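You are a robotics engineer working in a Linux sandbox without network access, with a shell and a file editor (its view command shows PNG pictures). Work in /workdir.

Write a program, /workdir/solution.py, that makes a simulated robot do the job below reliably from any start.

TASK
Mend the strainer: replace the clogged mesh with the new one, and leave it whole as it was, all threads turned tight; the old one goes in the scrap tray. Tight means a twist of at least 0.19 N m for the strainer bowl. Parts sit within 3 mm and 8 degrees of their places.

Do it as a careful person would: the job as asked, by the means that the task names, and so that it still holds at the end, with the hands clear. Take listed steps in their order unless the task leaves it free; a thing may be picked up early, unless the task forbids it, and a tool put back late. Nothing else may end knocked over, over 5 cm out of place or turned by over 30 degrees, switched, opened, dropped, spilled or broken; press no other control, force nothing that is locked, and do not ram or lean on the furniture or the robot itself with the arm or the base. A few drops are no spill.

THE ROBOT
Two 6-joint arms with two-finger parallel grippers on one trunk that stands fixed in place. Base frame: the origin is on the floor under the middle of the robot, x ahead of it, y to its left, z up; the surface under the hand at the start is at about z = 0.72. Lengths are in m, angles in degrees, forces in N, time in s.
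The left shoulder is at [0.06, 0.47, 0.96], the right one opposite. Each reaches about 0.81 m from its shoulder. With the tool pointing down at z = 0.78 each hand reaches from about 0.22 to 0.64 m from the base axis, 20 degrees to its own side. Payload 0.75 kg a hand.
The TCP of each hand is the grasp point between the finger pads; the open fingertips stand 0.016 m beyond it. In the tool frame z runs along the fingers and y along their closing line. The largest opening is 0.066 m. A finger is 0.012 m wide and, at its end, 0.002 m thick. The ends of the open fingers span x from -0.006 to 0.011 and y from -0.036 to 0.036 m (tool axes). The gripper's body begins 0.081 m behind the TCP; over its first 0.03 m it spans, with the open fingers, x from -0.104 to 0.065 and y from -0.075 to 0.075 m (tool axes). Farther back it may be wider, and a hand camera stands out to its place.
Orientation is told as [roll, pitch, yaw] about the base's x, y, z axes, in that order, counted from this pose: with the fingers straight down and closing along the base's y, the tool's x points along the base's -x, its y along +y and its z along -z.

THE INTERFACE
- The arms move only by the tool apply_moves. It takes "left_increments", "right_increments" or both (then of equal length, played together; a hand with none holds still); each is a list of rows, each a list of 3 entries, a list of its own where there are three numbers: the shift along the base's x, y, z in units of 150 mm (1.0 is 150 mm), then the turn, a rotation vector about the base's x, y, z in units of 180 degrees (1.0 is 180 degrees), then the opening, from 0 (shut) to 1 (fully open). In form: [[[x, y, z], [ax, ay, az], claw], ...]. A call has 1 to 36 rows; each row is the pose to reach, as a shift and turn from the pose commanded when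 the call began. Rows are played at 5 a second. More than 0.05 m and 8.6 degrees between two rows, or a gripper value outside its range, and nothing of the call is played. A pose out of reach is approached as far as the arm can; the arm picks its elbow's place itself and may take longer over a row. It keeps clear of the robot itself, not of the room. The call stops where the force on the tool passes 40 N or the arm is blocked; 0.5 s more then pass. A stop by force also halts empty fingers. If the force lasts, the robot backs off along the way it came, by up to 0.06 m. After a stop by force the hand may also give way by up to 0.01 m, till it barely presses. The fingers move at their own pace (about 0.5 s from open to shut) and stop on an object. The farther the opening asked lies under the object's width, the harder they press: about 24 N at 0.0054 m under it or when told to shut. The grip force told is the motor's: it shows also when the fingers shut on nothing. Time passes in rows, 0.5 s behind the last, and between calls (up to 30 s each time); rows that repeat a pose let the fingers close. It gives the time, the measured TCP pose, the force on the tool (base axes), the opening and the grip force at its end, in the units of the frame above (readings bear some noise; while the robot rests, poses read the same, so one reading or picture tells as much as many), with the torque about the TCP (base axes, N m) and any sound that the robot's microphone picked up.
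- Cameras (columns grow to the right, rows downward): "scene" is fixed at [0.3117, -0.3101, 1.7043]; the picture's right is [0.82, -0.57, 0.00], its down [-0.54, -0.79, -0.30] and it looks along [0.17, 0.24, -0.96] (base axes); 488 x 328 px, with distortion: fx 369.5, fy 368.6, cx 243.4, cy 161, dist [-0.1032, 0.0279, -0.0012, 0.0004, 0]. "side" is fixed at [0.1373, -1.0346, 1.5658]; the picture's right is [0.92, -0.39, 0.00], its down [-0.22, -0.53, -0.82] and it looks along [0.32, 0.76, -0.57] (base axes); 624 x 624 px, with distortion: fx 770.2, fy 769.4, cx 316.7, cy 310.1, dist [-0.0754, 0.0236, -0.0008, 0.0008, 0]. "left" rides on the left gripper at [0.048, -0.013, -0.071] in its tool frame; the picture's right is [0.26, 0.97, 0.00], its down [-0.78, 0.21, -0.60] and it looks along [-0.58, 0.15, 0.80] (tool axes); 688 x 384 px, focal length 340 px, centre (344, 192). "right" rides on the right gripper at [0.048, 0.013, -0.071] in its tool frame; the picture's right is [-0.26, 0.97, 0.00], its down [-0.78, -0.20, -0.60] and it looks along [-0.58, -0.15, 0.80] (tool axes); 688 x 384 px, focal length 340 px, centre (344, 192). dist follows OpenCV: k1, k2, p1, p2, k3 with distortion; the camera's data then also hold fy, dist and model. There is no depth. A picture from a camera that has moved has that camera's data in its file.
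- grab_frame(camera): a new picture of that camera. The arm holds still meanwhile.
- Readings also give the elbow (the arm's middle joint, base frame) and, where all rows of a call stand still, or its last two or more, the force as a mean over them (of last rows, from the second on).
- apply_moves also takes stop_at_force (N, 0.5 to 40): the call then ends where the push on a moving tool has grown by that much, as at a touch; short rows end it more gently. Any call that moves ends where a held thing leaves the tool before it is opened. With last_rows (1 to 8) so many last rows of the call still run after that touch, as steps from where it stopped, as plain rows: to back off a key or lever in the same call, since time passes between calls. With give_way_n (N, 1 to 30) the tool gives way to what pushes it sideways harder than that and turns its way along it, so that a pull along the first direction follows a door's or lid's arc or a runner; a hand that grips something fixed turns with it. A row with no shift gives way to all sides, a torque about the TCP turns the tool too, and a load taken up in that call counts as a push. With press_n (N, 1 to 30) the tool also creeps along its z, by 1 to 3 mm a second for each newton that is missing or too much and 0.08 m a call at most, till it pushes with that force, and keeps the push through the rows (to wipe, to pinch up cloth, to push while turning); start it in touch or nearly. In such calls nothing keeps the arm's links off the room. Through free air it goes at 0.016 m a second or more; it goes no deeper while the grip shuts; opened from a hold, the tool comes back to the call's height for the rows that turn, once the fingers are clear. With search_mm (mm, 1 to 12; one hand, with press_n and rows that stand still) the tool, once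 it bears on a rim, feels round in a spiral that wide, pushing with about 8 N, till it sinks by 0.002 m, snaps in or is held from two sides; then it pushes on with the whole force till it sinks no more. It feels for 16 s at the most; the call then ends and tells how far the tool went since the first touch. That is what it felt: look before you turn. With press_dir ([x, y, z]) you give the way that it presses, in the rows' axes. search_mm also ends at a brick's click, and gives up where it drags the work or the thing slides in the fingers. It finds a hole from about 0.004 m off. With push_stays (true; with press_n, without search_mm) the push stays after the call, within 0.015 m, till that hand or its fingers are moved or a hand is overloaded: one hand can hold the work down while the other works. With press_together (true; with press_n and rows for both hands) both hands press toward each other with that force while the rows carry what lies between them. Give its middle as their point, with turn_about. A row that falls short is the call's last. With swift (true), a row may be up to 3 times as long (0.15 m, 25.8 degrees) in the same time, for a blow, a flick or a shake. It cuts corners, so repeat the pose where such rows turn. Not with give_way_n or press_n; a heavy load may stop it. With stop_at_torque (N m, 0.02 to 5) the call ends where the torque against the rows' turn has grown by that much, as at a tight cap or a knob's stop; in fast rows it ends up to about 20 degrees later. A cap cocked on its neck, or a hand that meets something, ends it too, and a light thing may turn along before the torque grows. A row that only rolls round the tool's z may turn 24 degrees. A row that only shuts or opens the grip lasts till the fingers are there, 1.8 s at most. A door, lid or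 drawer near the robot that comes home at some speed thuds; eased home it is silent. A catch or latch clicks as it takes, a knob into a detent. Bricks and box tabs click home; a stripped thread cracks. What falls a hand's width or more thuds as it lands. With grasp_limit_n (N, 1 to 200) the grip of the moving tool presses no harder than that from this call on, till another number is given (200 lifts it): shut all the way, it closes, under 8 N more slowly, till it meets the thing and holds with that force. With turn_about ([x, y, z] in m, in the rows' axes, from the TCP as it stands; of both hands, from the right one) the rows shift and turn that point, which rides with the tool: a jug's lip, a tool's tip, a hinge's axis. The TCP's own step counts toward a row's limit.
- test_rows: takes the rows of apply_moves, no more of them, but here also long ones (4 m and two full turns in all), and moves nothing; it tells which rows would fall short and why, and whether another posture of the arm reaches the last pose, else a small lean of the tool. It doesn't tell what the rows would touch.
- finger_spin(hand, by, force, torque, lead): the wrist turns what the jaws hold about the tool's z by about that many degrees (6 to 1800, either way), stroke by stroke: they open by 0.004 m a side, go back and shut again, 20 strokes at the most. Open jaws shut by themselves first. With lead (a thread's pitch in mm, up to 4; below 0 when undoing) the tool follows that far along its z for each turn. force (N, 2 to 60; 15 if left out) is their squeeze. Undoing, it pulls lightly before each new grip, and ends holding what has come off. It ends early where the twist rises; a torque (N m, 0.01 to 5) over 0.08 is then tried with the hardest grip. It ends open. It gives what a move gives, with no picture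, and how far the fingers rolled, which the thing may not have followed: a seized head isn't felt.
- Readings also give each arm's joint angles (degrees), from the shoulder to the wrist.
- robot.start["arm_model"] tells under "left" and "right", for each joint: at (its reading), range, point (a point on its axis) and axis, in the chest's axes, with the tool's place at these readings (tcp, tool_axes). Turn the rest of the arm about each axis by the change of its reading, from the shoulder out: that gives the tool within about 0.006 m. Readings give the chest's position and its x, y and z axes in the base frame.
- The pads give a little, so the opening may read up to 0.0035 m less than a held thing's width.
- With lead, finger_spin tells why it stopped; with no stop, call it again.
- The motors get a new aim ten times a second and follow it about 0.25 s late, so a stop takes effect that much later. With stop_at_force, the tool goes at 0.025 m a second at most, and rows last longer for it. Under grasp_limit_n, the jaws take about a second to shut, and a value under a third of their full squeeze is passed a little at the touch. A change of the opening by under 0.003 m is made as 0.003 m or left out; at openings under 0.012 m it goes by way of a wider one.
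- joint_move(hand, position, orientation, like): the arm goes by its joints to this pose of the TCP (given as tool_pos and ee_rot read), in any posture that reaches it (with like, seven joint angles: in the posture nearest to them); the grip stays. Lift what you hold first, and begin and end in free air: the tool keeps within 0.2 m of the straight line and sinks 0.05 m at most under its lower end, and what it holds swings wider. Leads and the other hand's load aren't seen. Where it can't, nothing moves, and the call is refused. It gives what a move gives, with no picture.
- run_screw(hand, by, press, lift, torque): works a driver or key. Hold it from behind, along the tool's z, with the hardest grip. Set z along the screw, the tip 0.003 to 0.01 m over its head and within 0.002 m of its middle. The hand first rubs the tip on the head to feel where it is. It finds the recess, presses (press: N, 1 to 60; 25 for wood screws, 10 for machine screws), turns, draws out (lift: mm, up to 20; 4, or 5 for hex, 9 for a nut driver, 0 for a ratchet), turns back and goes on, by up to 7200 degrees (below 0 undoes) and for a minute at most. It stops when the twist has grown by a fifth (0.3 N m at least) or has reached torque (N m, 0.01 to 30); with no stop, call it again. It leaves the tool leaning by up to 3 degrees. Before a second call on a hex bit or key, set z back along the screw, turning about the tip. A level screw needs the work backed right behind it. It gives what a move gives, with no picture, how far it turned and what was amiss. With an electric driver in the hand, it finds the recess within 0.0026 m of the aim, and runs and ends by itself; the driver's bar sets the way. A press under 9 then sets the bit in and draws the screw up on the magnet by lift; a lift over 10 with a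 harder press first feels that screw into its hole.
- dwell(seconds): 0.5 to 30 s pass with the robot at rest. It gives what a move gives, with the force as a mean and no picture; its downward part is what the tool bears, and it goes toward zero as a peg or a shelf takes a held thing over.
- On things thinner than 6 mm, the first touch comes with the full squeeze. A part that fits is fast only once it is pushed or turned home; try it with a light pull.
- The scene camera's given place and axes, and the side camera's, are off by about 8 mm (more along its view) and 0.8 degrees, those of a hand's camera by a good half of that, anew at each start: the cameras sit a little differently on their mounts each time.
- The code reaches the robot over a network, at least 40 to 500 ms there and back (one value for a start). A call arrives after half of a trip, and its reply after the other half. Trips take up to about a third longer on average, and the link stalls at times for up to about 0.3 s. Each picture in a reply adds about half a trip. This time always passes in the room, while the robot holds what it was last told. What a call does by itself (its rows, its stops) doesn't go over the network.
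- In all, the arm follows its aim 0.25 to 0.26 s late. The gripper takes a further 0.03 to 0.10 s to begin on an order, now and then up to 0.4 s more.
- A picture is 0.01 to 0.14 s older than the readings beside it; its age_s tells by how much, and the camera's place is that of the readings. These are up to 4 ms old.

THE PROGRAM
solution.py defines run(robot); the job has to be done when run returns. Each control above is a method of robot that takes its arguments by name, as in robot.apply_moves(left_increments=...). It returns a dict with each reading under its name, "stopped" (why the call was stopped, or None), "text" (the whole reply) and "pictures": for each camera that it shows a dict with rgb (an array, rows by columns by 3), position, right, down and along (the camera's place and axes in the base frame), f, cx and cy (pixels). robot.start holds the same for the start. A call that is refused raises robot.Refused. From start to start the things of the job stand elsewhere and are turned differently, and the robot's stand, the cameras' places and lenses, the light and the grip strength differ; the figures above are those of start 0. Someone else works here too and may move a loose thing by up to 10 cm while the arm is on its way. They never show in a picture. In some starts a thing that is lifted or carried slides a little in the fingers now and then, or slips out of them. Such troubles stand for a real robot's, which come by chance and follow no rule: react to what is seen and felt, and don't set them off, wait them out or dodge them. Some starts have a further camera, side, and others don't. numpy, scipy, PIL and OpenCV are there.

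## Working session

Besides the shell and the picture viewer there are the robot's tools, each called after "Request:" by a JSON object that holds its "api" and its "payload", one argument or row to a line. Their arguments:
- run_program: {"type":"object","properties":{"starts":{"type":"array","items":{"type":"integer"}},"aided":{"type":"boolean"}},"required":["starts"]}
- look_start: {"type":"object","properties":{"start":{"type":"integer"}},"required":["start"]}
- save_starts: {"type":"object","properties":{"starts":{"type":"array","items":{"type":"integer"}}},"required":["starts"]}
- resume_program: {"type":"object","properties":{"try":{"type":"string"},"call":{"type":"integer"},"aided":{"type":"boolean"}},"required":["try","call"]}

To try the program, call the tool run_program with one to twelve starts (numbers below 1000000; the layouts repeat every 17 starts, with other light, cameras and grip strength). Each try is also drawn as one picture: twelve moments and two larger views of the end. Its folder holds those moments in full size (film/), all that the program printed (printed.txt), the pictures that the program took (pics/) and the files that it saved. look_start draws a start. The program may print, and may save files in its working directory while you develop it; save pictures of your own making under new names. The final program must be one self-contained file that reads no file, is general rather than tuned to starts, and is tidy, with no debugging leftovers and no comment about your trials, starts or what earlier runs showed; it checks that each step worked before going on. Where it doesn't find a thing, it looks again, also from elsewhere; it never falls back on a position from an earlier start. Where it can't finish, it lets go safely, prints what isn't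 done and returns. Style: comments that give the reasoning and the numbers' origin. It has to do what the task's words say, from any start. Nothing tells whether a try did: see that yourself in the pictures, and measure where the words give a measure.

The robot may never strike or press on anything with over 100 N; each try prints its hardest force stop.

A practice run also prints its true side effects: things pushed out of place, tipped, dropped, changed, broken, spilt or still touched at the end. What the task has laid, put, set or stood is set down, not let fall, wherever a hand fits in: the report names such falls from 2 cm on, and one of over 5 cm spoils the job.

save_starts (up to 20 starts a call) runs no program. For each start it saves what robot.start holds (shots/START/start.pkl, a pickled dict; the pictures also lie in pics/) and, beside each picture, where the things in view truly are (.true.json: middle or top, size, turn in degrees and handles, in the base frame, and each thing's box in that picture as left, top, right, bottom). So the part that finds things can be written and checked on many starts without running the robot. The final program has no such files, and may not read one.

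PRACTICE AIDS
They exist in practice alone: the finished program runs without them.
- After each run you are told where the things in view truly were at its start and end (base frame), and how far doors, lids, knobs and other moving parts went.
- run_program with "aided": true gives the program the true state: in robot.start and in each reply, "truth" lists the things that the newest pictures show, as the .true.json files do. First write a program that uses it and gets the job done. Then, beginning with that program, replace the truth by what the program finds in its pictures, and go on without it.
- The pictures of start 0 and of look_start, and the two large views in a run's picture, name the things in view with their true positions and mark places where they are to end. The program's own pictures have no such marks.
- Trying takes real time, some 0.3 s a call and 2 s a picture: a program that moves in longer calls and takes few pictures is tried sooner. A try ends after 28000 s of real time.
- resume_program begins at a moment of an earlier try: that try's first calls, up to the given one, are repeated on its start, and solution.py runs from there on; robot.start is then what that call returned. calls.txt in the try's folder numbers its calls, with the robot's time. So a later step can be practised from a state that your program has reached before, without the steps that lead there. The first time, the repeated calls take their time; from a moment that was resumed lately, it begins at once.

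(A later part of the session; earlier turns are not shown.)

```bash
cd /workdir; cat src/c_parts.py src/c_room.py
```

```text
# ---------------------------------------------------------------- the loose parts
# A part's frame has its origin in the middle of its foot and z along its axis.

GLASS = (-0.75, -0.2, 0.22), (1.0, 0.5, 0.5)
COLLAR = (0.0045, 0.017)                # the heights between which the bowl's collar sits


def colour_judge(colour, spread):
    """For the outline of a part of known colour, before whatever lies behind it."""
    def judge(inner, outer):
        contrast = np.linalg.norm(inner - outer, axis=-1)
        return likeness(inner, colour, spread) * contrast / (contrast + 0.15)
    return judge


def bore_judge(colour, spread):
    """For the mouth of a tube: dark inside, with the tube's own colour around it."""
    def judge(inner, outer):
        darker = np.clip((outer - inner).mean(-1) - 0.15, 0, None)
        return likeness(outer, colour, spread) * darker / (darker + 0.15)
    return judge


def daylight_judge(inner, outer):
    """For an opening at the far end of a dark bore."""
    brighter = np.clip((inner - outer).mean(-1) - 0.15, 0, None)
    return (outer[..., 1] < -0.6) * brighter / (brighter + 0.15)


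def glass_judge(inner, outer):
    """Glass draws what lies behind it toward its own grey-green; the bowl's collar is plainly dark."""
    nearer = np.sqrt(colour_gap(outer, *GLASS)) - np.sqrt(colour_gap(inner, *GLASS))
    darker = np.clip((outer - inner).mean(-1) - 0.1, 0, None) * (inner[..., 1] < -0.7)
    return np.maximum(np.clip(nearer - 0.03, 0, None) / (np.abs(nearer) + 0.1), darker / (darker + 0.25))


def collar_judge(inner, outer):
    """For the far side of that collar, which shows through the glass."""
    darker = np.clip((outer - inner).mean(-1) - 0.05, 0, None)
    return darker / (darker + 0.15)


def pierces(eye, points, radius, bottom, top):
    """Whether the rays from the eye through the points meet an upright cylinder."""
    ray = points - eye
    ends = (np.array([[bottom], [top]]) - eye[2]) / ray[:, 2]
    nearest = np.clip(-(ray[:, :2] @ eye[:2]) / (ray[:, :2] ** 2).sum(1), ends.min(0), ends.max(0))
    return np.linalg.norm(eye[:2] + nearest[:, None] * ray[:, :2], axis=1) < radius


class Part:
    """A round part: its shape, its look, how it is held and where it sits in the strainer.

    stack: its cylinders (radius, bottom, top). holds: (height of the pads, width) when it stands
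    and when it lies. seat: the height of its foot when it is in, and as it begins to enter.
    tilts: the angles at which it can lie.
    """

    def __init__(self, name, stack, holds, seat, colour=None, bore=0.0, tilts=(90,)):
        self.name, self.stack, self.holds, self.bore = name, stack, holds, bore
        self.seat, self.rim = seat
        self.radius, self.height = max(piece[0] for piece in stack), stack[-1][2]
        self.cloud = np.vstack([cylinder(*piece) for piece in stack])
        self.judge = colour_judge(*colour) if colour else glass_judge
        self.bore_judge = bore_judge(*colour) if bore else None
        # A plain cylinder looks the same end for end, but its length calls for finer steps.
        self.rests = [(0, 0)] + [(tilt, yaw) for tilt in tilts
                                 for yaw in (range(0, 180, 10) if len(stack) == 1 else range(0, 360, 30))]

    def middle(self, pose):
        return apply(pose, UP * self.height / 2)

    def posed(self, middle, tilt, yaw):
        axes = rotation(UP * np.radians(yaw)) @ rotation([0, np.radians(tilt), 0])
        return frame(middle - axes[:, 2] * self.height / 2, axes)

    def resting(self, spot, tilt, yaw):
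        """The pose in which it touches the ground, with its middle over this spot of it."""
        pose = self.posed(spot, tilt, yaw)
        return shifted(pose, UP * (spot[2] - apply(pose, self.cloud)[:, 2].min()))

    def edges(self, eye, count, held=False):
        """Points, tangents and judges of the outline seen from the eye, `count` to a full circle."""
        circle, distance = ring(1, 0, count), np.hypot(*eye[:2])
        around = np.cross(UP, circle)
        points, tangents, judges = [], [], []
        for piece in self.stack:
            radius, bottom, top = piece
            front, lines, ways = circle @ eye > radius, [], []
            for z, outward in ((bottom, -1), (top, 1)):
                rim = front != ((eye[2] - z) * outward > 0)
                lines.append(radius * circle[rim] + z * UP)
                ways.append(around[rim])
            length = (top - bottom) * distance / np.linalg.norm(eye - UP * top)
            steps = int(length * count / (2 * np.pi * radius) + 0.5) * (distance > radius)
            for turn in np.arctan2(eye[1], eye[0]) + np.array([-1, 1]) * np.arccos(min(1, radius / distance)):
                heights = bottom + (top - bottom) * (np.arange(steps) + 0.5) / max(steps, 1)
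                lines.append([radius * np.cos(turn), radius * np.sin(turn), 0] + np.outer(heights, UP))
                ways.append(np.tile(UP, (steps, 1)))
            lines, ways = np.vstack(lines), np.vstack(ways)
            ways *= np.sign((np.cross(lines - eye, ways) * (lines - UP * (bottom + top) / 2)).sum(1))[:, None]
            bare = np.ones(len(lines), bool)
            for other in set(self.stack) - {piece}:
                bare &= ~pierces(eye, lines, *other)
            points.append(lines[bare])
            tangents.append(ways[bare])
            judges += [self.judge] * bare.sum()
        for z, outward in ((0, -1), (self.height, 1)):
            if self.bore and unit(eye - z * UP)[2] * outward > 0.5:
                points.append(self.bore * circle + z * UP)
                tangents.append(outward * around)
                judges += [self.bore_judge] * count
                if held:
                    # The far mouth, seen through the near one, tells where a held tube points.
                    far = self.bore * circle + (self.height - z) * UP
                    through = pierces(eye, far, 0.9 * self.bore, z, z)
                    points.append(far[through])
                    tangents.append(outward * around[through])
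                    judges += [daylight_judge] * through.sum()
        if held and self.judge is glass_judge:
            far = circle @ eye < 0
            for z, outward in zip(COLLAR, (-1, 1)):
                points.append(self.radius * circle[far] + z * UP)
                tangents.append(outward * around[far])
                judges += [collar_judge] * far.sum()
        return np.vstack(points), np.vstack(tangents), np.array(judges)

    def fit(self, view, placed, prior, floor=0.0, held=False):
        """Fit the pose placed(x) to the part's outline in the view; below `floor` it is sunk in."""
        eye = view.pose[:3, 3]

        def model(x):
            pose = placed(x)
            points, tangents, judges = self.edges(apply(np.linalg.inv(pose), eye), 48, held)
            outer = apply(pose, points)
            pixels = view.project(outer)
            # What is nearer to the camera than 0.065 m stands in front of the fingers.
            near = (np.linalg.norm(outer - eye, axis=1) < 0.065) | (judges == daylight_judge)
            seen = (view.shows(pixels) | near & view.contains(pixels)) & (outer[:, 2] > floor)
            normals = view.normals(outer, tangents @ pose[:3, :3].T)
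            return lambda y: view.project(apply(placed(y), points[seen])), normals[seen], judges[seen]

        # Facets and chamfers make an outline unsure by 1/45 of its radius, nearby more than a pixel.
        top = apply(placed(np.zeros(len(prior))), UP * self.height)
        fit = EdgeFit(view, model, prior, max(1.0, self.radius / 45 * view.focal[0] / np.linalg.norm(top - eye)))
        fit.pose, fit.share = placed(fit.x), fit.good.sum() / max(len(fit.good), 20)
        # The merit is the share of the outline found. Its worst side counts extra, since a
        # corner or a strip of something else matches on two sides only.
        whole = len(self.edges(apply(np.linalg.inv(fit.pose), eye), 48)[0])
        sides = [fit.good[side].mean() for side in ring(1, 0, 8)[:, :2] @ fit.normals.T > 0.7 if side.sum() > 4]
        fit.merit = 0.7 * fit.good.sum() / max(len(fit.good), 0.6 * whole) + 0.3 * min(sides, default=0)
        return fit

    def track(self, view, pose, doubt, floor=0.0):
        """Fit the part near a pose at which it rests; `doubt` holds the spread across, up and in angle."""
        ways = np.array([0.4 * pose[:3, 1], UP]) if abs(pose[2, 2]) < 0.9 else 0.03 * np.eye(3)[:2]
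        return self.fit(view, lambda x: shifted(turned(pose, x[3:] @ ways, self.middle(pose)), x[:3]),
                        np.array(doubt)[[0, 0, 1, 2, 2]], floor)

    def right_way_round(self, view, pose):
        """A lying bowl's outline is the same end for end, but its foot wears a dark collar."""
        if self.judge is not glass_judge or pose[2, 2] > 0.9:
            return pose
        eye = apply(np.linalg.inv(pose), view.pose[:3, 3])
        front = ring(self.radius, 0)[np.argsort(-ring(1, 0) @ eye)[:5]]
        pixels = view.project(apply(pose, [front + UP * 0.006, front + UP * (self.height - 0.006)]))
        foot, top = np.median(view.colours(sample(view.image, pixels))[..., 1], 1)
        foot_seen, top_seen = view.shows(pixels).all(1)
        swap = top < foot - 0.4 if foot_seen and top_seen else top < -1.2 if top_seen else foot_seen and foot > -0.9
        return turned(pose, np.pi * pose[:3, 1], self.middle(pose)) if swap else pose

    def search(self, view, ground):
        """Fits of the part anywhere in the view, standing or lying on ground(), the best first."""
        answers = {judge: view.answers(judge) for judge in (self.judge, self.bore_judge) if judge}
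        # The outline is worked out once for a cell of 32 px, and slid over it in steps of 4 px.
        shifts = np.stack(np.meshgrid(*[np.arange(-14, 16, 4)] * 2), -1).reshape(-1, 1, 2)
        cells = np.stack(np.meshgrid(*[np.arange(16, size, 32) for size in view.hidden.shape[::-1]]), -1).reshape(-1, 2)
        cells = cells[(view.ray(cells)[:, 2] < -0.4) & view.shows(cells + shifts).any(0)]
        guesses = []
        for tilt, yaw in self.rests:
            rise = self.middle(self.resting(np.zeros(3), tilt, yaw))[2]
            spots = view.on_level(cells, BOARD_Z + rise)
            on_table = within(TABLE, np.eye(4), spots)
            for cell, level in zip(cells[on_table], ground(spots[on_table]) + rise):
                pose = self.posed(view.on_level(cell, level), tilt, yaw)
                points, tangents, judges = self.edges(apply(np.linalg.inv(pose), view.pose[:3, 3]), 24)
                normals = view.normals(apply(pose, points), tangents @ pose[:3, :3].T)
                way = np.round(np.arctan2(normals[:, 1], normals[:, 0]) * 8 / np.pi).astype(int) % 16
                pixels = view.project(apply(pose, points)) + shifts
                shown = view.shows(pixels)
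                x, y = np.where(shown[..., None], pixels.round(), 0).astype(int).transpose(2, 0, 1)
                found = sum(answer[way, y, x] * (judges == judge) for judge, answer in answers.items())
                score = (found * shown).sum(1) / np.maximum(shown.sum(1), 0.7 * len(points))
                guesses.append((score.max(), view.on_level(cell + shifts[score.argmax(), 0], level), tilt, yaw))
        guesses.sort(key=lambda guess: -guess[0])
        fits = []
        for tilt in {tilt for tilt, _ in self.rests}:
            for score, middle, _, yaw in [guess for guess in guesses if guess[2] == tilt][:10 if tilt else 4]:
                fit = self.track(view, self.resting(np.r_[middle[:2], ground(middle)], tilt, yaw), (0.003, 0.002, 0.15))
                fit.merit, fit.pose = (2 * fit.merit + score) / 3, self.right_way_round(view, fit.pose)
                fits.append(fit)
        return sorted(fits, key=lambda fit: -fit.merit)


MESH = dict(stack=((0.0144, 0.0, 0.0658),), holds=((0.034, 0.0277),) * 2, seat=(0.782, NECK_Z), bore=0.0118)
OLD_MESH = Part("clogged mesh", colour=((-0.8, 0.3, -0.15), (0.5, 0.18, 0.25)), **MESH)
NEW_MESH = Part("new mesh", colour=((-0.25, -0.13, 0.24), (0.55, 0.08, 0.1)), **MESH)
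# The plug is held by its knob, and by its flange when it lies.
PLUG = Part("plug", ((0.0115, 0.0, 0.0087), (0.0159, 0.0087, 0.0108), (0.007, 0.0108, 0.025)),
            ((0.022, 0.0136), (0.0098, 0.031)), (0.840, 0.848), ((-0.45, -0.47, 0.68), (0.6, 0.23, 0.2)), tilts=(58, 122))
# The bowl's seat is where it rests on its thread; three turns of 2 mm take it down from there.
BOWL = Part("bowl", ((0.0245, 0.0, 0.0884),), ((0.052, 0.0482),) * 2, (0.7925, NECK_Z))
PITCH, BOWL_TIGHT_Z = 0.002, 0.7865


# ---------------------------------------------------------------- what stands where

def level_grid(middle, half, step):
    """Points on a level, as a picture whose rows run along x."""
    x, y = (np.arange(-round(size / step), round(size / step) + 1) * step for size in half)
    return np.stack(np.meshgrid(x, y, [0.0], indexing="ij"), -1)[:, :, 0] + middle


def within(shape, pose, points, margin=0.0):
    """Whether the points lie over a rectangle that stands at this pose."""
    return (np.abs(apply(np.linalg.inv(pose), points)[..., :2] - shape[:2]) < np.add(shape[2:], margin)).all(-1)


def match_level(view, middle, half, yaws, patches):
    """The pose within `half` of `middle` at which coloured rectangles best cover their colours.

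    patches: (rectangle, colour, weight). Returns the pose, and the area (m2) of the first
    patch that is seen to have its colour.
    """
    size = np.hypot(*np.add(np.abs(patches[0][0][:2]), patches[0][0][2:]))
    grid, around = level_grid(middle, np.add(half, size), 0.004), level_grid(np.zeros(3), (size, size), 0.004)
    pixels = view.project(grid)
    colours = view.colours(sample(view.image, pixels))
    votes = [((2 * likeness(colours, *colour) - 1) * view.shows(pixels)).astype(np.float32) for _, colour, _ in patches]
    best = (-np.inf, None)
    for yaw in yaws:
        areas = [cv2.matchTemplate(vote, within(shape, level_pose(0, 0, yaw), around).astype(np.float32), cv2.TM_CCORR)
                 for vote, (shape, _, _) in zip(votes, patches)]
        spots = grid[len(around) // 2:, len(around) // 2:][:areas[0].shape[0], :areas[0].shape[1]]
        # Of places that fit equally well, as when only a corner is in view, the nearest wins.
        score = sum(area * patch[2] for area, patch in zip(areas, patches)) - 100 * np.linalg.norm(spots - middle, axis=2)
        at = np.unravel_index(score.argmax(), score.shape)
        if score[at] > best[0]:
            best = (score[at], level_pose(*spots[at][:2], yaw))
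    return best[1], 0.004 ** 2 * (votes[0] > 0)[within(patches[0][0], best[1], grid)].sum()


class Bench:
    """What is known of the things on the table, in the kit frame."""

    def __init__(self):
        self.stand, self.tray = np.eye(4), None
        # The loose parts as last seen; a part in the hand is not among them.
        self.poses = {OLD_MESH: frame(UP * OLD_MESH.seat), PLUG: frame(UP * PLUG.seat), BOWL: frame(UP * BOWL_TIGHT_Z)}
        self.spots = level_grid(np.r_[BOARD[:2], BOARD_Z], BOARD[2:], 0.002)
        self.bare = np.zeros(self.spots.shape[:2], bool)

    def axis(self, z):
        return self.stand[:3, 3] + z * UP

    def on_strainer(self, part):
        pose = self.poses.get(part)
        return pose is not None and np.linalg.norm((pose - self.stand)[:2, 3]) < 0.015 and pose[2, 2] > 0.9

    def move_stand(self, stand):
        for part in filter(self.on_strainer, list(self.poses)):
            self.poses[part] = shifted(self.poses[part], (stand - self.stand)[:3, 3])
        self.stand = stand

    def ground(self, points):
        """The height of what lies under the points."""
        in_tray = self.tray is not None and within(TRAY, self.tray, points)
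        return np.select([within(PLATE, self.stand, points), in_tray, within(BOARD, np.eye(4), points)],
                         [PLATE_Z, TRAY_Z, BOARD_Z], TABLE_Z)

    def solids(self, without=None):
        return ([apply(self.stand, solid) for solid in body_solids()]
                + [apply(pose, part.cloud) for part, pose in self.poses.items() if part is not without])

    def decoys(self, eye):
        """What would pass for the sides of a lying part: the edges of board and stand, the tray's walls and label."""
        strokes = list(np.vstack([board_edges(eye)[0], apply(self.stand, stand_edges(eye)[0])])[:, None])
        if self.tray is not None:
            for x, y in rectangle(TRAY, UP, (24, 30))[0]:
                strokes.append(apply(self.tray, [[0.5 * x, 0.85 * y, TRAY_Z], [x, y, TRAY_RIM_Z]]))
        return strokes

    def obstacles(self, without=None):
        """Points on all that a hand or its load could run into, the card behind the board included."""
        card = level_grid([0.22, 0, 0.95], (0, 0.2), 0.02).reshape(-1, 3)
        rims = [(PLATE, self.stand, PLATE_Z)] + [(TRAY, self.tray, TRAY_RIM_Z)] * (self.tray is not None)
        return np.vstack(self.solids(without) + [card] + [
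            apply(pose, np.c_[rectangle(shape, UP, (24, 30))[0], np.full(108, z)]) for shape, pose, z in rims])

    def headroom(self, solids, margin, without=None):
        """A function of the hand's pose: how far it must rise for the solids to clear all things."""
        cloud, corners = self.obstacles(without), np.vstack(solids)
        hulls = [np.unique(ConvexHull(solid).equations.round(5), axis=0) for solid in solids]

        def rise(pose):
            low = apply(pose, corners)
            need = (self.ground(low) - low[:, 2]).max()
            near = cloud[np.linalg.norm((cloud - pose[:3, 3])[:, :2], axis=1) < 0.25] - pose[:3, 3]
            for planes in hulls:
                # A point is inside the hull for the rises between those at which it crosses its faces.
                normals = planes[:, :3] @ pose[:3, :3].T
                upward = normals[:, 2] > -1e-6
                crossing = (near @ normals.T + planes[:, 3] - margin) / np.where(upward, normals[:, 2] + 2e-6, normals[:, 2])
                enters, leaves = crossing[:, upward].max(1), crossing[:, ~upward].min(1)
                need = leaves[enters < leaves].max(initial=need)
            return need
        return rise

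    def note_bare_wood(self, view):
        """Mark the spots that show plain wood: of its colour, and without the outline of a peg."""
        pixels = view.project(self.spots)
        colours = view.colours(sample(cv2.GaussianBlur(view.image, (0, 0), 1.0), pixels))
        rough = cv2.morphologyEx(colours, cv2.MORPH_GRADIENT, np.ones((3, 3))).max(2) > 0.2
        self.bare |= view.shows(pixels) & (colour_gap(colours, *WOOD) < 2) & ~rough

    def free_spots(self, part, near, radius, shoulder):
        """Spots on the board with room for a part of this radius, the best first."""
        room = 0.002 * cv2.distanceTransform(np.pad(self.bare, 1).astype(np.uint8), cv2.DIST_L2, 5)[1:-1, 1:-1]
        spots, room = self.spots[::8, ::8].reshape(-1, 3), room[::8, ::8].ravel()
        apart = np.linalg.norm(spots[:, None, :2] - self.obstacles(part)[:, :2], axis=2).min(1)
        free = (room > radius + 0.008) & (apart > radius + 0.015) & (self.ground(spots) == BOARD_Z)
        if not free.any():
            raise Trouble(f"there is no room on the board for the {part.name}")
        # Best is a short way, with elbow room, where upright fingers reach with ease (0.53 m from
        # the shoulder), and not by the front edge, where things would roll off.
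        cost = (np.linalg.norm((spots - near)[:, :2], axis=1) + 2 * np.clip(radius + 0.04 - apart, 0, None)
                + 2 * np.clip(np.linalg.norm((spots - shoulder)[:, :2], axis=1) - 0.53, 0, None) + np.clip(-spots[:, 0], 0, None))
        return spots[free][np.argsort(cost[free])][:40]
```

```bash
cd /workdir; cat src/d_arm.py
```

```text
# ---------------------------------------------------------------- an arm

JOINTS = [0, 1, 3, 4, 5, 6]      # the readings' third joint is a dummy
FULL_OPENING = 0.066
# The joints' ranges less a few degrees; the wrist's bend also keeps 15 degrees from straight.
LOWEST, HIGHEST = np.radians([-170, -100, 6, -168, 15, -168]), np.radians([170, 66, 170, 168, 122, 168])
# Shoulder to wrist: at ease, at most for work, and in passing. Toward the full 0.606 m the arm
# gets stiff and jerky.
EASY_REACH, WRIST_REACH, LONGEST_REACH = 0.555, 0.585, 0.596
# A joint rests behind its command by its sag plus its friction. Both (degrees; waist, shoulder,
# elbow, three of the wrist) were measured moving either way, with the hand 0.5 m out, and so
# was the lag per N m.
SAG = np.radians([0, -1.1, -0.3, 0, 0, 0])
LAG_RISING = np.radians([0.13, 0.82, 0.48, 0.15, 0.15, 0.2])
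LAG_FALLING = np.radians([-0.13, -1.35, -0.62, -0.15, -0.15, -0.2])
LAG_DOUBT = np.radians([0.12, 0.45, 0.35, 0.15, 0.2, 0.2])
LAG_PER_TORQUE = np.radians([0.5, 0.68, 0.6])
# Spread of the errors between motor readings and the true pose: six joint zeros (2 to 6 degrees
# at the hand in all), the hand on its flange, the board as first seen from afar, and the stand
# on the board (x, y, yaw).
ERROR_SPREAD = np.r_[[0.015] * 3, [0.045] * 3, [0.002] * 3, [0.006] * 3,
                     0.014, 0.014, 0.004, 0.005, 0.005, 0.02, 0.002, 0.002, 0.02]
UPSET_SPREAD = np.r_[[0.0] * 6, [0.003] * 3, [0.008] * 3, 0.005, 0.005, 0, 0, 0, 0.02, 0.015, 0.015, 0.15]
FLANGE, KIT, STAND = slice(6, 12), slice(12, 18), slice(18, 21)


class Arm:
    """One arm, steered in the kit frame by the true pose that its own camera tells."""

    def __init__(self, robot, name):
        self.robot, self.name, self.side = robot, name, 1 if name == "left" else -1
        start, model = robot.start, robot.start["arm_model"][name]
        chest = frame(start["chest position"], np.array(start["chest axes"]).T)
        self.zero = np.radians(model["at"])[JOINTS]
        self.joint_axes = unit(np.array(model["axis"])[JOINTS] @ chest[:3, :3].T)
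        self.joint_points = apply(chest, np.array(model["point"])[JOINTS])
        self.zero_pose = chest @ frame(model["tcp"], Rotation.from_matrix(np.array(model["tool_axes"]).T).as_matrix())
        self.into_kit = np.eye(4)
        self.errors, self.covariance = np.zeros(len(ERROR_SPREAD)), np.diag(ERROR_SPREAD ** 2)
        self.claw, self.last_look, self.astray = 1.0, None, True
        self.sag, self.rising, self.falling = SAG, LAG_RISING, LAG_FALLING
        self.take_reading(start)
        picture = start["pictures"][name]
        self.given_mount = np.linalg.inv(self.read_pose(start)) @ View.given_pose(picture)
        self.mount, self.mount_share, self.wood = self.given_mount, 0.0, View(picture).wood
        self.find_mount(picture)

    # ---- kinematics

    def chain(self, angles):
        """The tool's pose in the base frame, and the joints' axes and points, at these angles."""
        axes, points, moved = np.empty((6, 3)), np.empty((6, 3)), np.eye(4)
        for i in range(6):
            axes[i], points[i] = moved[:3, :3] @ self.joint_axes[i], apply(moved, self.joint_points[i])
            turn = rotation(axes[i] * (angles[i] - self.zero[i]))
            moved = frame(points[i] - turn @ points[i], turn) @ moved
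        return moved @ self.zero_pose, axes, points

    def solve(self, pose, angles, damping=1e-3):
        """The joint angles for a base-frame pose, searched from the given ones."""
        for _ in range(40):
            now, axes, points = self.chain(angles)
            jacobian = np.c_[np.cross(axes, now[:3, 3] - points), axes].T
            step = np.linalg.solve(jacobian.T @ jacobian + damping ** 2 * np.eye(6), jacobian.T @ gap(now, pose))
            angles = angles + step * min(1, 0.2 / (np.abs(step).max() + 1e-12))
            if np.abs(step).max() < 1e-4:
                break
        return angles

    def true_pose(self, angles, errors=None):
        errors = self.errors if errors is None else errors
        return twist(errors[KIT]) @ self.into_kit @ self.chain(angles + errors[:6])[0] @ twist(errors[FLANGE])

    def angles_for(self, pose, angles):
        outer = np.linalg.inv(twist(self.errors[KIT]) @ self.into_kit)
        flange = outer @ pose @ np.linalg.inv(twist(self.errors[FLANGE]))
        return self.solve(flange, angles + self.errors[:6]) - self.errors[:6]

    @property
    def pose(self):
        return self.true_pose(self.angles)

    @property
    def shoulder(self):
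        return apply(twist(self.errors[KIT]) @ self.into_kit, self.joint_points[1])

    def heading(self, point):
        away = (point - self.shoulder)[:2]
        return np.degrees(np.arctan2(away[1], away[0]))

    def roll(self, pose):
        """How far the hand is turned about the upright, counted from its heading."""
        return wrapped(np.degrees(np.arctan2(-pose[0, 1], pose[1, 1])) - self.heading(self.wrist(pose)))

    def wrist(self, pose):
        return apply(pose @ np.linalg.inv(self.zero_pose @ twist(self.errors[FLANGE])), self.joint_points[4])

    def stretch(self, pose):
        return np.linalg.norm(self.wrist(pose) - self.shoulder)

    def drawn_in(self, pose, reach=WRIST_REACH):
        """The pose, moved toward the shoulder as far as it takes to reach it."""
        while self.stretch(pose) > reach:
            pose = shifted(pose, 0.002 * unit((self.shoulder - self.wrist(pose)) * [1, 1, 0]))
        return pose

    def posture(self, pose):
        """The joint angles for a pose, with the elbow up and the wrist bent down."""
        heading = self.heading(self.wrist(pose)) - np.degrees(rotvec(self.into_kit[:3, :3])[2])
        return self.angles_for(pose, np.radians([-self.side * heading, 30, 50, 0, 90, self.side * self.roll(pose)]))

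    def reaches(self, pose):
        if self.stretch(pose) > WRIST_REACH:
            return False
        angles = self.posture(pose)
        return ((LOWEST < angles) & (angles < HIGHEST)).all() and np.abs(gap(self.true_pose(angles), pose)).max() < 1e-3

    # ---- readings

    def read_pose(self, reply):
        axes = Rotation.from_euler("xyz", reply[self.name + "_ee_rot"], degrees=True).as_matrix()
        return frame(reply[self.name + "_tool_pos"], axes @ tool_axes(0))

    def take_reading(self, reply, aim=None):
        """Note a reply. `aim` holds the joint angles last commanded; after a stop they are reckoned."""
        self.reply = reply
        rounded = np.radians(reply[self.name + "_joint angles"])[JOINTS]
        self.angles = self.solve(self.read_pose(reply), rounded, damping=0.02)
        self.opening = reply[self.name + "_gripper_width"]
        self.force = np.array(reply.get(self.name + "_mean force", reply[self.name + "_contact_force"]))
        # In free air the force is only what the first three motors spend on friction.
        _, axes, points = self.chain(self.angles)
        self.torques = -np.cross(axes[:3], points[4] - points[:3]) @ self.force
        reckoned = self.angles + self.sag * self.burden(self.angles) + np.r_[LAG_PER_TORQUE * self.torques, 0, 0, 0]
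        self.aim = reckoned if aim is None else aim
        return reply

    # ---- moving

    def burden(self, angles):
        """Factors on the joints' sag and friction: the shoulder's grow with the hand's lever."""
        lever = np.linalg.norm((self.chain(angles)[0][:3, 3] - self.joint_points[1])[:2])
        return np.array([1, max(lever, 0.1) / 0.5, 1, 1, 1, 1])

    def play(self, aims, **options):
        """Command these joint angles, one set a row."""
        for first in range(0, len(aims), 36):
            origin, batch = self.chain(self.aim)[0], aims[first:first + 36]
            steps = [gap(origin, self.chain(aim)[0]) for aim in batch]
            rows = [[list(step[:3] / 0.15), list(step[3:] / np.pi), self.claw] for step in steps]
            reply = self.robot.apply_moves(**{self.name + "_increments": rows}, **options)
            self.take_reading(reply, None if reply["stopped"] else batch[-1])
            if reply["stopped"]:
                self.astray = True
                break
        return reply

    def follow(self, poses, free=True, **options):
        """Go through these true poses, one a row, each joint led by its lag."""
        angles, way, aims = self.angles, np.zeros(6), [self.aim]
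        lag = self.sag + np.clip((self.aim - angles) / self.burden(angles) - self.sag, self.falling, self.rising)
        for pose in poses:
            goal = self.angles_for(pose, angles)
            # A joint that need hardly move (under 0.04 degrees) is left where it sticks.
            pull = np.clip(np.abs(goal - angles) / np.radians(0.04) - 0.5, 0, 1)
            lag = lag + pull * (self.sag + np.where(goal > angles, self.rising, self.falling) - lag)
            way = np.where(pull > 0.5, np.sign(goal - angles), way)
            angles, aim = goal, goal + lag * self.burden(goal)
            step = gap(self.chain(aims[-1])[0], self.chain(aim)[0])
            parts = int(max(np.linalg.norm(step[:3]) / 0.045, np.degrees(np.linalg.norm(step[3:])) / 8.3)) + 1
            aims += list(np.linspace(aims[-1], aim, parts + 1)[1:])
        # The rows are smoothed, since a joint that is stopped short swings on and sticks there.
        rows = aims[:1]
        while len(rows) < len(aims) or np.abs(rows[-1] - aims[-1]).max() > np.radians(0.2):
            rows.append((rows[-1] + aims[min(len(rows), len(aims) - 1)]) / 2)
        # A joint under load creeps on (0.5 mm a second), so the last rows take the lead off again.
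        rest = angles + (self.sag + (self.rising + self.falling) / 2) * self.burden(angles)
        reply = self.play(rows[1:] + aims[-1:] * 3 + [rest] * 2, **options)
        if free and not reply["stopped"]:
            self.learn_lag(angles, way)
        return reply

    def learn_lag(self, goal, way):
        """After a move through free air: better what is known of the joints' friction and sag."""
        short = 0.5 * np.clip(goal - self.angles, -0.006, 0.006)
        self.rising = np.clip(self.rising + short * (way > 0), LAG_RISING - LAG_DOUBT, LAG_RISING + LAG_DOUBT)
        self.falling = np.clip(self.falling + short * (way < 0), LAG_FALLING - LAG_DOUBT, LAG_FALLING + LAG_DOUBT)
        sag = np.r_[(self.aim - self.angles)[:3] - LAG_PER_TORQUE * self.torques, 0, 0, 0] / self.burden(goal)
        self.sag = self.sag + 0.3 * np.clip(sag - self.sag, -0.008, 0.008)

    def wake(self):
        """A move by the joints, 0.02 m up, after which the commanded pose is known again."""
        pose = self.chain(self.angles_for(self.drawn_in(shifted(self.pose, 0.02 * UP)), self.angles))[0]
        turn = Rotation.from_matrix(pose[:3, :3] @ tool_axes(0)).as_euler("xyz", degrees=True)
        reply = self.robot.joint_move(hand=self.name, position=list(pose[:3, 3]), orientation=list(turn),
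                                      like=self.reply[self.name + "_joint angles"])
        self.take_reading(reply, self.solve(pose, self.angles))
        self.astray = False

    def line(self, start, end, pace):
        step = gap(start, end)
        count = int(max(np.linalg.norm(step[:3]) / pace, np.degrees(np.linalg.norm(step[3:])) / 5)) + 1
        return [nudged(start, step * k / count) for k in range(1, count + 1)]

    def move(self, *poses, pace=0.02, **options):
        path = [self.pose]
        for pose in poses:
            path += self.line(path[-1], pose, pace)
        return self.follow(path[1:], **options)

    def settle(self, pose, **options):
        """Move, and again while friction leaves the hand more than 0.8 mm off."""
        for _ in range(4):
            reply = self.move(pose, pace=0.006, **options)
            if reply["stopped"] or np.linalg.norm(gap(pose, self.pose)[:3]) < 0.0008:
                break
        return reply

    def route(self, end, rise):
        """Poses from here to the end that keep rise(pose) at or under zero: up, over and down."""
        start, first, last = self.pose, self.angles, self.posture(end)
        length = np.linalg.norm((end - start)[:3, 3])
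        shares = np.linspace(0, 1, int(max(length / 0.012, np.abs(last - first)[3:].max() / 0.12)) + 2)
        # Between the ends the hand is turned as its joints would have it, which keeps them in range.
        poses = [self.drawn_in(frame((start + share * (end - start))[:3, 3], self.true_pose(first + share * (last - first))[:3, :3]),
                               LONGEST_REACH) for share in shares]
        levels = np.array([pose[2, 3] for pose in poses])
        heights = levels + np.clip([rise(pose) for pose in poses], 0, None)
        # No dips, and slopes of 45 degrees at most, since the arm rounds corners off.
        heights = np.minimum(np.maximum.accumulate(heights), np.maximum.accumulate(heights[::-1])[::-1])
        apart = np.abs(shares - shares[:, None]) * length
        heights = (heights - np.clip(apart - 0.015, 0, None)).max(1, where=heights > levels + 1e-4, initial=0).clip(levels)
        return [self.drawn_in(shifted(pose, UP * lift), LONGEST_REACH) for pose, lift in zip(poses, heights - levels)]

    def set_claw(self, claw):
        self.claw = claw
        return self.play([self.aim] * 3)

    # ---- seeing

    def picture(self):
        return self.robot.grab_frame(camera=self.name)["pictures"][self.name]

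    def find_mount(self, picture):
        """The camera's true place on the hand (up to 15 mm off), from the open fingers' outline."""
        view = View(picture, self.given_mount)
        points, tangents = finger_edges(self.opening)
        fit = EdgeFit(view, lambda x: (lambda y: view.project(points, nudged(view.pose, y)),
                                       view.normals(points, tangents, nudged(view.pose, x)),
                                       np.full(len(points), FINGER_TO_REST)), [0.005] * 6)
        if fit.good.mean() > self.mount_share:
            self.mount, self.mount_share = nudged(view.pose, fit.x), fit.good.mean()

    def doubt_kit(self, stand, board):
        """Stand and board lie loose: after a hand has worked on them they may have slid this far."""
        self.covariance[STAND, STAND] += np.diag([stand, stand, 15 * stand]) ** 2
        self.covariance[KIT, KIT] += np.diag([board, board, 0, 0, 0, 5 * board]) ** 2

    def fit_kit(self, view, covariance):
        """Fit the edges of board and stand; gives the fit, and the errors and their covariance after it."""
        effect = slopes(lambda e: np.r_[gap(view.pose, self.true_pose(self.angles, e) @ self.mount), e[STAND]],
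                        self.errors)
        prior = effect @ covariance @ effect.T
        board = board_edges(view.pose[:3, 3])
        stand = stand_edges(apply(np.linalg.inv(level_pose(*self.errors[STAND])), view.pose[:3, 3]))

        def outline(x):
            placed = level_pose(*(self.errors[STAND] + x[6:]))
            return (np.vstack([board[0], apply(placed, stand[0])]), np.vstack([board[1], stand[1] @ placed[:3, :3].T]),
                    nudged(view.pose, x))

        def model(x):
            seen = view.shows(view.project(*outline(x)[::2]))
            return (lambda y: view.project(*outline(y)[::2])[seen], view.normals(*outline(x))[seen],
                    np.r_[board[2], stand[2]][seen])

        fit = EdgeFit(view, model, prior)
        of_stand = (fit.judges == PLATE_TO_WOOD) | (fit.judges == LABEL_TO_PLATE)
        fit.stand_hits = fit.good[of_stand].sum()
        fit.sound = fit.good.sum() >= 12 and all(fit.good[kind].mean() > 0.6 for kind in (of_stand, ~of_stand) if kind.sum() > 20)
        gain = covariance @ effect.T @ np.linalg.inv(prior)
        return fit, self.errors + gain @ fit.x, covariance - gain @ (prior - fit.covariance) @ gain.T

    def look(self, solids):
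        """Take a picture, and correct the arm's errors by the edges of board and stand in it."""
        picture = self.picture()
        if self.last_look is None:
            self.find_mount(picture)
        else:
            # What the error model leaves (about 1 mm, 0.15 degrees) changes with the posture.
            moved = min(1.0, 0.2 + np.abs(self.angles - self.last_look).max() / 0.2)
            self.covariance[FLANGE, FLANGE] += moved * np.diag([0.001] * 3 + [0.0025] * 3) ** 2
        view = View(picture, self.pose @ self.mount, self.wood)
        fingers = lambda: [apply(self.pose, finger) for finger in finger_solids(self.opening)]
        view.hide(fingers() + solids)
        view.fit, errors, covariance = self.fit_kit(view, self.covariance)
        if not view.fit.sound and len(view.fit.good) > 50:
            # Enough is in view but does not fit: something has slid, so search more widely.
            view.fit, errors, covariance = self.fit_kit(view, self.covariance + np.diag(UPSET_SPREAD ** 2))
        if view.fit.sound:
            self.errors, self.covariance, self.last_look = errors, covariance, self.angles
            view.pose = self.pose @ self.mount
        pixels = view.project(level_grid(np.r_[BOARD[:2], BOARD_Z], BOARD[2:], 0.01))
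        rgb = sample(view.image, pixels)[view.shows(pixels)]
        rgb = rgb[colour_gap(view.colours(rgb), *WOOD) < 6]
        if len(rgb) > 30:
            view.wood = self.wood = np.median(rgb, 0)
        view.hide(fingers())
        return view
```

```bash
cd /workdir; sed -n 1,330p src/e_job.py
```

```text
# ---------------------------------------------------------------- the job

PAD = np.array([0.003, 0.0, 0.008])     # the middle of the finger pads, in the tool frame
# Rolled nearly half round, the hand carries its camera on the far side, so that the camera
# looks down on the work even where the fingers lean forward to gain reach.
FLIPPED = 160
ROLLS = (FLIPPED, -FLIPPED, 130, -130, 100, -100, 65, -65, 30, -30, 0)
LEANS = range(0, -49, -6)
SEEN, SURELY_SEEN = 0.35, 0.55          # a fit's merit where a part is expected, and anywhere else
# The thread runs free for three turns, and may catch up to a turn late. Then the twist grows by
# 0.016 N m a degree to 0.3 N m, and steeply beyond. The wrist's reading of it wavers by
# 0.05 N m, and the bowl would roll out of the jaws at 0.75 N m.
FREE_TURN, UNDO_TURN, LONGEST_TURN, TIGHT_TWIST = 1040, 1300, 1560, 0.30


class Mishap(Exception):
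    """Something did not go as planned, and the step has to begin afresh."""


def tilt_of(pose):
    return angle_between(pose[:3, 2], UP)


def grip_pose(height, lean):
    """The tool in a part's frame, with the pads at this height on its axis."""
    return frame(UP * height, tool_axes(0, lean)) @ frame(-PAD)


class Job:
    def __init__(self, robot):
        self.robot, self.bench = robot, Bench()
        self.arms = [Arm(robot, "right"), Arm(robot, "left")]
        self.arm = None                 # the arm at work; the other one rests at the side
        self.part = self.held = None    # the part in the hand, and its pose in the tool frame
        self.first_held = None          # that pose when it was taken
        self.width = 0.0                # what the opening reads while that part is held
        self.last_seen = np.zeros(3)    # where it was taken, or where it slipped out
        self.turned = 0                 # degrees by which the bowl has been turned in this go

    # ---- getting about

    def load(self):
        """The part in the hand, as solids in the tool frame."""
        return [apply(self.held, self.part.cloud)] if self.part else []

    def check(self, reply):
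        if self.part and self.arm.opening < self.width - 0.004:
            raise Mishap(f"the {self.part.name} slipped out of the fingers")
        if reply["stopped"]:
            raise Mishap(reply["stopped"])

    def travel(self, end):
        """Take the empty hand over everything to the end pose."""
        arm = self.arm
        headroom = self.bench.headroom(hand_solids(FULL_OPENING), 0.025)
        # It also stays over the height of a standing bowl, as things may have been moved unseen.
        path = arm.route(end, lambda pose: max(headroom(pose), BOARD_Z + BOWL.height + 0.04 - pose[2, 3]))
        if path[0][2, 3] > arm.pose[2, 3] + 0.005:
            self.check(arm.move(path[0], pace=0.012))
        if arm.astray:
            arm.wake()
        self.check(arm.move(*path[1:], end))

    def rest(self):
        if self.arm:
            arm = self.arm
            spot = arm.shoulder + arm.into_kit[:3, :3] @ [0.25, 0.03 * arm.side, 0.03]
            self.travel(frame(spot, tool_axes(arm.heading(spot) + FLIPPED * arm.side)))
        self.arm = None

    def use(self, arm):
        if arm is not self.arm:
            self.rest()
            self.arm = arm
            arm.errors[STAND] = np.r_[self.bench.stand[:2, 3], rotvec(self.bench.stand[:3, :3])[2]]
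            arm.doubt_kit(0.001, 0.001)

    def nearest_arms(self, point):
        return sorted(self.arms, key=lambda arm: np.linalg.norm(arm.shoulder - point))

    # ---- seeing

    def look(self):
        arm = self.arm
        view = arm.look(self.bench.solids() + [apply(arm.pose, solid) for solid in self.load()])
        self.bench.move_stand(level_pose(*arm.errors[STAND]))
        return view

    def survey(self, spot, arm=None, distance=0.28, slant=0):
        """Look down on a spot through the gap between the fingers, from `slant` degrees to the right."""
        self.use(arm or self.nearest_arms(spot)[0])
        arm = self.arm
        heading = arm.heading(spot)
        axes = rotation(np.radians(slant) * rotation(UP * np.radians(heading))[:, 0]) @ tool_axes(heading + FLIPPED * arm.side, -30)
        eye = spot - distance * axes @ unit(np.array([-0.38, 0, 1]))
        self.travel(arm.drawn_in(frame(eye, axes) @ frame(-arm.mount[:3, 3])))
        view = self.look()
        if view.fit.sound:
            self.bench.note_bare_wood(view)
        return view

    def surveys(self, near):
        """Views of a place, and then of all the table, the nearer places first."""
        yield self.survey(np.r_[near[:2], BOARD_Z])
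        spots = [np.array([x, y, BOARD_Z]) for x in (-0.07, 0.04, 0.15) for y in (-0.42, -0.27, -0.12, 0.12, 0.27, 0.4)]
        for spot in sorted(spots, key=lambda spot: np.linalg.norm(spot - near) + 0.2 * (spot[1] * near[1] < 0)):
            yield self.survey(spot)

    def find_kit(self):
        """Place the kit frame from a fixed camera, and set each arm's errors by a first look."""
        for self.arm in self.arms:
            self.arm.wake()
            spot = self.arm.shoulder + [0.25, 0.03 * self.arm.side, 0.03]
            self.check(self.arm.move(*self.arm.route(frame(spot, tool_axes(FLIPPED * self.arm.side)), lambda pose: 0)))
        self.arm = None
        for camera in sorted({"scene", "side"} & set(self.robot.start["pictures"])):
            view = View(self.robot.grab_frame(camera=camera)["pictures"][camera])
            kit, area = match_level(view, np.array([0.5, 0, BOARD_Z]), (0.25, 0.35), np.radians(np.arange(-44, 45, 2)),
                                    [(BOARD, WOOD, 1), (PLATE, SLATE, 1)])
            if area > 0.02:
                break
        else:
            raise Trouble("the kit's board is not to be seen")
        for arm in self.arms:
            arm.into_kit = np.linalg.inv(kit)
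        for arm in self.nearest_arms(np.zeros(3))[::-1]:
            views = (self.survey(np.array([x, 0.12 * arm.side, BOARD_Z]), arm, 0.32) for x in (0.03, -0.03, 0.09))
            if not any(view.fit.sound and view.fit.stand_hits > 25 for view in views):
                raise Trouble(f"the {arm.name} camera does not make out the strainer's stand")
            for x in (0.1, -0.02):
                view = self.survey(np.array([x, 0.2 * arm.side, BOARD_Z]), arm)
                if self.bench.tray is None:
                    self.see_tray(view)
                if NEW_MESH not in self.bench.poses:
                    self.search(NEW_MESH, view)
        # Nothing is taken apart before the new mesh and the place for the old one are known.
        if self.bench.tray is None:
            self.find_tray()
        if NEW_MESH not in self.bench.poses:
            self.find(NEW_MESH)

    def see_tray(self, view):
        """Look for the red tray: within 0.12 m of where it was, or else anywhere on the board."""
        old = self.bench.tray
        middle, half = (np.r_[BOARD[:2], 0], BOARD[2:]) if old is None else (old[:3, 3], (0.12, 0.12))
        view.hide([apply(self.arm.pose, solid) for solid in finger_solids(self.arm.opening) + self.load()])
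        tray, area = match_level(view, middle + UP * 0.75, half, np.radians(np.arange(-90, 90, 6)),
                                 [(TRAY, RED, 1), (TRAY, WOOD, -1)])
        # An eighth of the tray must show; the old mesh alone is smaller than that.
        if area > 0.002:
            self.bench.tray = tray
        return area > 0.002

    def find_tray(self):
        if not any(map(self.see_tray, self.surveys((self.bench.stand if self.bench.tray is None else self.bench.tray)[:3, 3]))):
            raise Trouble("the scrap tray is nowhere to be seen")

    def track(self, part, view):
        """Whether the part is where it was thought to be; its pose is bettered if so."""
        pose, seated = self.bench.poses[part], self.bench.on_strainer(part)
        fit = part.track(view, pose, (0.002, 0.004, 0.15) if seated else (0.005, 0.002, 0.15), NECK_Z * seated)
        if fit.merit > SEEN:
            self.bench.poses[part] = fit.pose
        return fit.merit > SEEN

    def search(self, part, view):
        """Whether the part stands or lies anywhere in the view, off the strainer."""
        bench, eye = self.bench, view.pose[:3, 3]
        view.hide([apply(self.arm.pose, finger) for finger in finger_solids(self.arm.opening)] + bench.decoys(eye)
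                  + bench.solids(part) + [cylinder(0.017, NECK_Z, 0.865) + bench.axis(0)])
        # A standing part's round top is harder to mistake than the straight sides of a lying one.
        fits = [fit for fit in part.search(view, bench.ground) if within(TABLE, np.eye(4), part.middle(fit.pose))
                and fit.merit > SURELY_SEEN - 0.1 * (tilt_of(fit.pose) < 25)]
        if not fits:
            return False
        # One outline can suit several poses, or be chance: a view from another side decides.
        spot = part.middle(fits[0].pose)
        left = np.sign(np.cross(spot - self.nearest_arms(spot)[0].shoulder, eye - spot)[2])
        for slant in (15 * left, -15 * left):
            view = self.survey(spot, slant=slant)
            best = max((part.track(view, fit.pose, (0.002, 0.002, 0.04)) for fit in fits), key=lambda fit: fit.merit)
            if best.merit > SEEN:
                bench.poses[part] = best.pose
                return True
        return False

    def find(self, part):
        """Look for a part where it was, on the strainer and all over the table."""
        bench = self.bench
        for view in self.surveys(part.middle(bench.poses[part]) if part in bench.poses else self.last_seen):
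            if part in bench.poses and self.track(part, view):
                return
            if self.may_sit(part) and view.shows(view.project(bench.axis(part.seat + part.height))):
                # It may have fallen back into its seat, and sit there askew.
                fit = part.track(view, frame(bench.axis(part.seat + 0.003)), (0.002, 0.005, 3), NECK_Z)
                if fit.merit > SURELY_SEEN:
                    bench.poses[part] = fit.pose
                    return
            if self.search(part, view):
                return
        raise Trouble(f"the {part.name} is nowhere to be seen")

    def may_sit(self, part):
        """Whether the strainer is in a state to have this part on top."""
        others = [other for other in self.bench.poses if other is not part and self.bench.on_strainer(other)]
        return len(others) == {PLUG: 1, BOWL: 2}.get(part, 0)

    def feel(self, view):
        """Measure how the part lies in the fingers."""
        part, pose = self.part, self.arm.pose
        before, pad = pose @ self.held, apply(pose, PAD)
        floor = NECK_Z * (np.linalg.norm((before - self.bench.stand)[:2, 3]) < 0.015)
        down = -unit(UP - pose[2, 1] * pose[:3, 1])
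        ways = np.array([down, np.cross(pose[:3, 1], down), pose[:3, 1]])

        def fit_near(slide, turn, spread):
            # The flat pads let it slide down, along them and turn about their closing line; the
            # other ways are only the camera's own error.
            placed = lambda x: turned(shifted(before, slide * down + x[:3] @ ways), (turn + x[3]) * ways[2] + x[4] * ways[1], pad)
            return part.fit(view, placed, spread, floor, True)

        fit = fit_near(0, 0, [0.002, 0.0015, 0.0004, 0.012, 0.004])
        if fit.share < 0.75:
            # It may have slid by anything up to its whole length over the pads. Such a fit has to
            # find clearly more of the outline, by the square root of the number of points.
            left = apply(before, part.cloud)[:, 2].max() - pad[2]
            slid = [fit_near(slide, turn, [0.004, 0.002, 0.0004, 0.06, 0.004])
                    for slide in np.arange(0, max(left, 0) + 0.004, 0.01) for turn in (0, -0.2, 0.2)]
            fit = max([fit] + [each for each in slid if (each.pose - before)[2, 3] < 0.006],
                      key=lambda each: each.share * np.sqrt(len(each.good)) + (each is fit))
        if fit.share > 0.4:
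            self.held = np.linalg.inv(pose) @ fit.pose

    # ---- planning

    def fits(self, arm, tool, *rises):
        """Whether the arm can go straight down to this pose from the heights that `rises` ask for."""
        if arm.stretch(tool) > WRIST_REACH or rises[0](tool) > 0:
            return False
        return arm.reaches(tool) and arm.stretch(shifted(tool, UP * max(rises[1](tool), 0))) <= WRIST_REACH

    def stances(self, part, arm):
        """Ways to take a part: (cost, its pose, the grip's lean on it, the tilt to set it down at)."""
        pose = self.bench.poses[part]
        middle, tilt = part.middle(pose), tilt_of(pose)
        if tilt < 25:
            return [(k - lean, part.posed(middle, 0, arm.heading(middle) + roll * arm.side), lean, 0)
                    for lean in LEANS for k, roll in enumerate(ROLLS)]
        toward = np.degrees(np.arctan2(pose[1, 2], pose[0, 2]))
        stances = []
        for yaw in (toward, toward + 180) if part.bore else (toward,):
            for sign in (-1, 1):
                stance = part.posed(middle, sign * tilt, yaw + 90 - 90 * sign)
                # Taken with the fingers slanting from its top end, and set down with the opposite
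                # slant, it comes up by 90 degrees.
                for slant in (45, 40, 50):
                    lean = sign * (tilt - slant)
                    stances.append((5 * sign, stance, lean, sign * max(0, abs(lean) - 90 + slant)))
                # Failing that, it is laid down again, turned so that it can be taken that way.
                stances += [(100 + abs(slant), stance, sign * (tilt - slant), sign * tilt) for slant in (0, 20, -20, 35)]
        return stances

    def placing(self, arm, part, held, spots, tilt, roll):
        """A pose for the part on the first of the spots that the hand can set it down on."""
        load, hand = [apply(held, part.cloud)], hand_solids(FULL_OPENING)
        rises = self.bench.headroom(hand, 0.005, part), self.bench.headroom(hand + load, 0.012, part)
        # What stays lying gets its top end toward the shoulder; otherwise the roll changes least.
        rolls = ((0, 25, -25) if tilt < 0 else (FLIPPED, -FLIPPED)) if abs(tilt) > 50 else ROLLS
        rolls = sorted((arm.side * each for each in rolls), key=lambda each: abs(each - roll))
        for spot in spots:
            for each in rolls:
                pose = part.resting(spot, tilt, arm.heading(spot) + each)
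                if self.fits(arm, shifted(pose, 0.002 * UP) @ np.linalg.inv(held), *rises):
                    return pose
        return None

    def plan(self, part, spots, failed):
        """The arm, grip and tilt with which to take the part and set it on one of spots(arm), or None."""
        pose, hand = self.bench.poses[part], hand_solids(FULL_OPENING)
        height, self.width = part.holds[int(tilt_of(pose) >= 25)]
        places, ways = {arm: spots(arm) for arm in self.arms}, []
        for rank, arm in enumerate(self.nearest_arms(pose[:3, 3])):
            spot = places[arm][0]
            for cost, stance, lean, tilt in self.stances(part, arm):
                grip = grip_pose(height, lean)
                take, put = stance @ grip, part.resting(spot, tilt, arm.heading(spot) + FLIPPED * arm.side) @ grip
                # A millimetre of stretch past the easy reach counts as much as a degree of lean.
                cost += 7 * rank + 1000 * min(0.05, sum(max(0, arm.stretch(tool) - EASY_REACH) for tool in (take, put)))
                # What has gone wrong once, as by glare, is tried from another side the next time.
                cost += 15 * sum(np.linalg.norm(gap(take, tool)[3:]) < 0.3 for tool in failed)
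                if arm.stretch(take) <= WRIST_REACH:
                    ways.append((cost, arm, stance, grip, tilt))
        beside = self.bench.headroom(hand, 0.004, part)
        for _, arm, stance, grip, tilt in sorted(ways, key=lambda way: way[0]):
            take, held = stance @ grip, np.linalg.inv(grip)
            if (beside(take) <= 0 and self.fits(arm, take, beside, self.bench.headroom(hand + [apply(held, part.cloud)], 0.012, part))
                    and self.placing(arm, part, held, places[arm], tilt, arm.roll(take)) is not None):
                self.bench.poses[part] = stance
                return arm, grip, tilt
        return None

    # ---- carrying

    def above(self, part, tool):
        """The pose over this one at which the fingertips are 0.012 m higher than the part."""
        top = apply(self.bench.poses[part], part.cloud)[:, 2].max()
        tips = apply(tool, np.vstack(finger_solids(FULL_OPENING)))[:, 2].min()
        return self.arm.drawn_in(shifted(tool, UP * (top + 0.012 - tips)), LONGEST_REACH)

    def approach(self, part, grip):
        """Bring the open fingers round the part, having seen from just above that it is there."""
        tool = lambda: self.bench.poses[part] @ grip
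        self.travel(self.above(part, tool()))
        for _ in range(3):
            aimed = tool()
            if not self.track(part, self.look()):
                raise Mishap(f"the {part.name} is not where it was")
            if np.linalg.norm(gap(aimed, tool())[:3]) < 0.005:
                break
            self.check(self.arm.move(self.above(part, tool())))
        self.check(self.arm.move(self.above(part, tool()), tool(), pace=0.008))
        self.check(self.arm.settle(tool()))

    def shut(self, part):
        self.check(self.arm.set_claw(0.0))
        if abs(self.arm.opening - self.width) > 0.003:
            raise Mishap(f"the fingers did not close on the {part.name}")

    def take(self, part, grip):
        arm = self.arm
```

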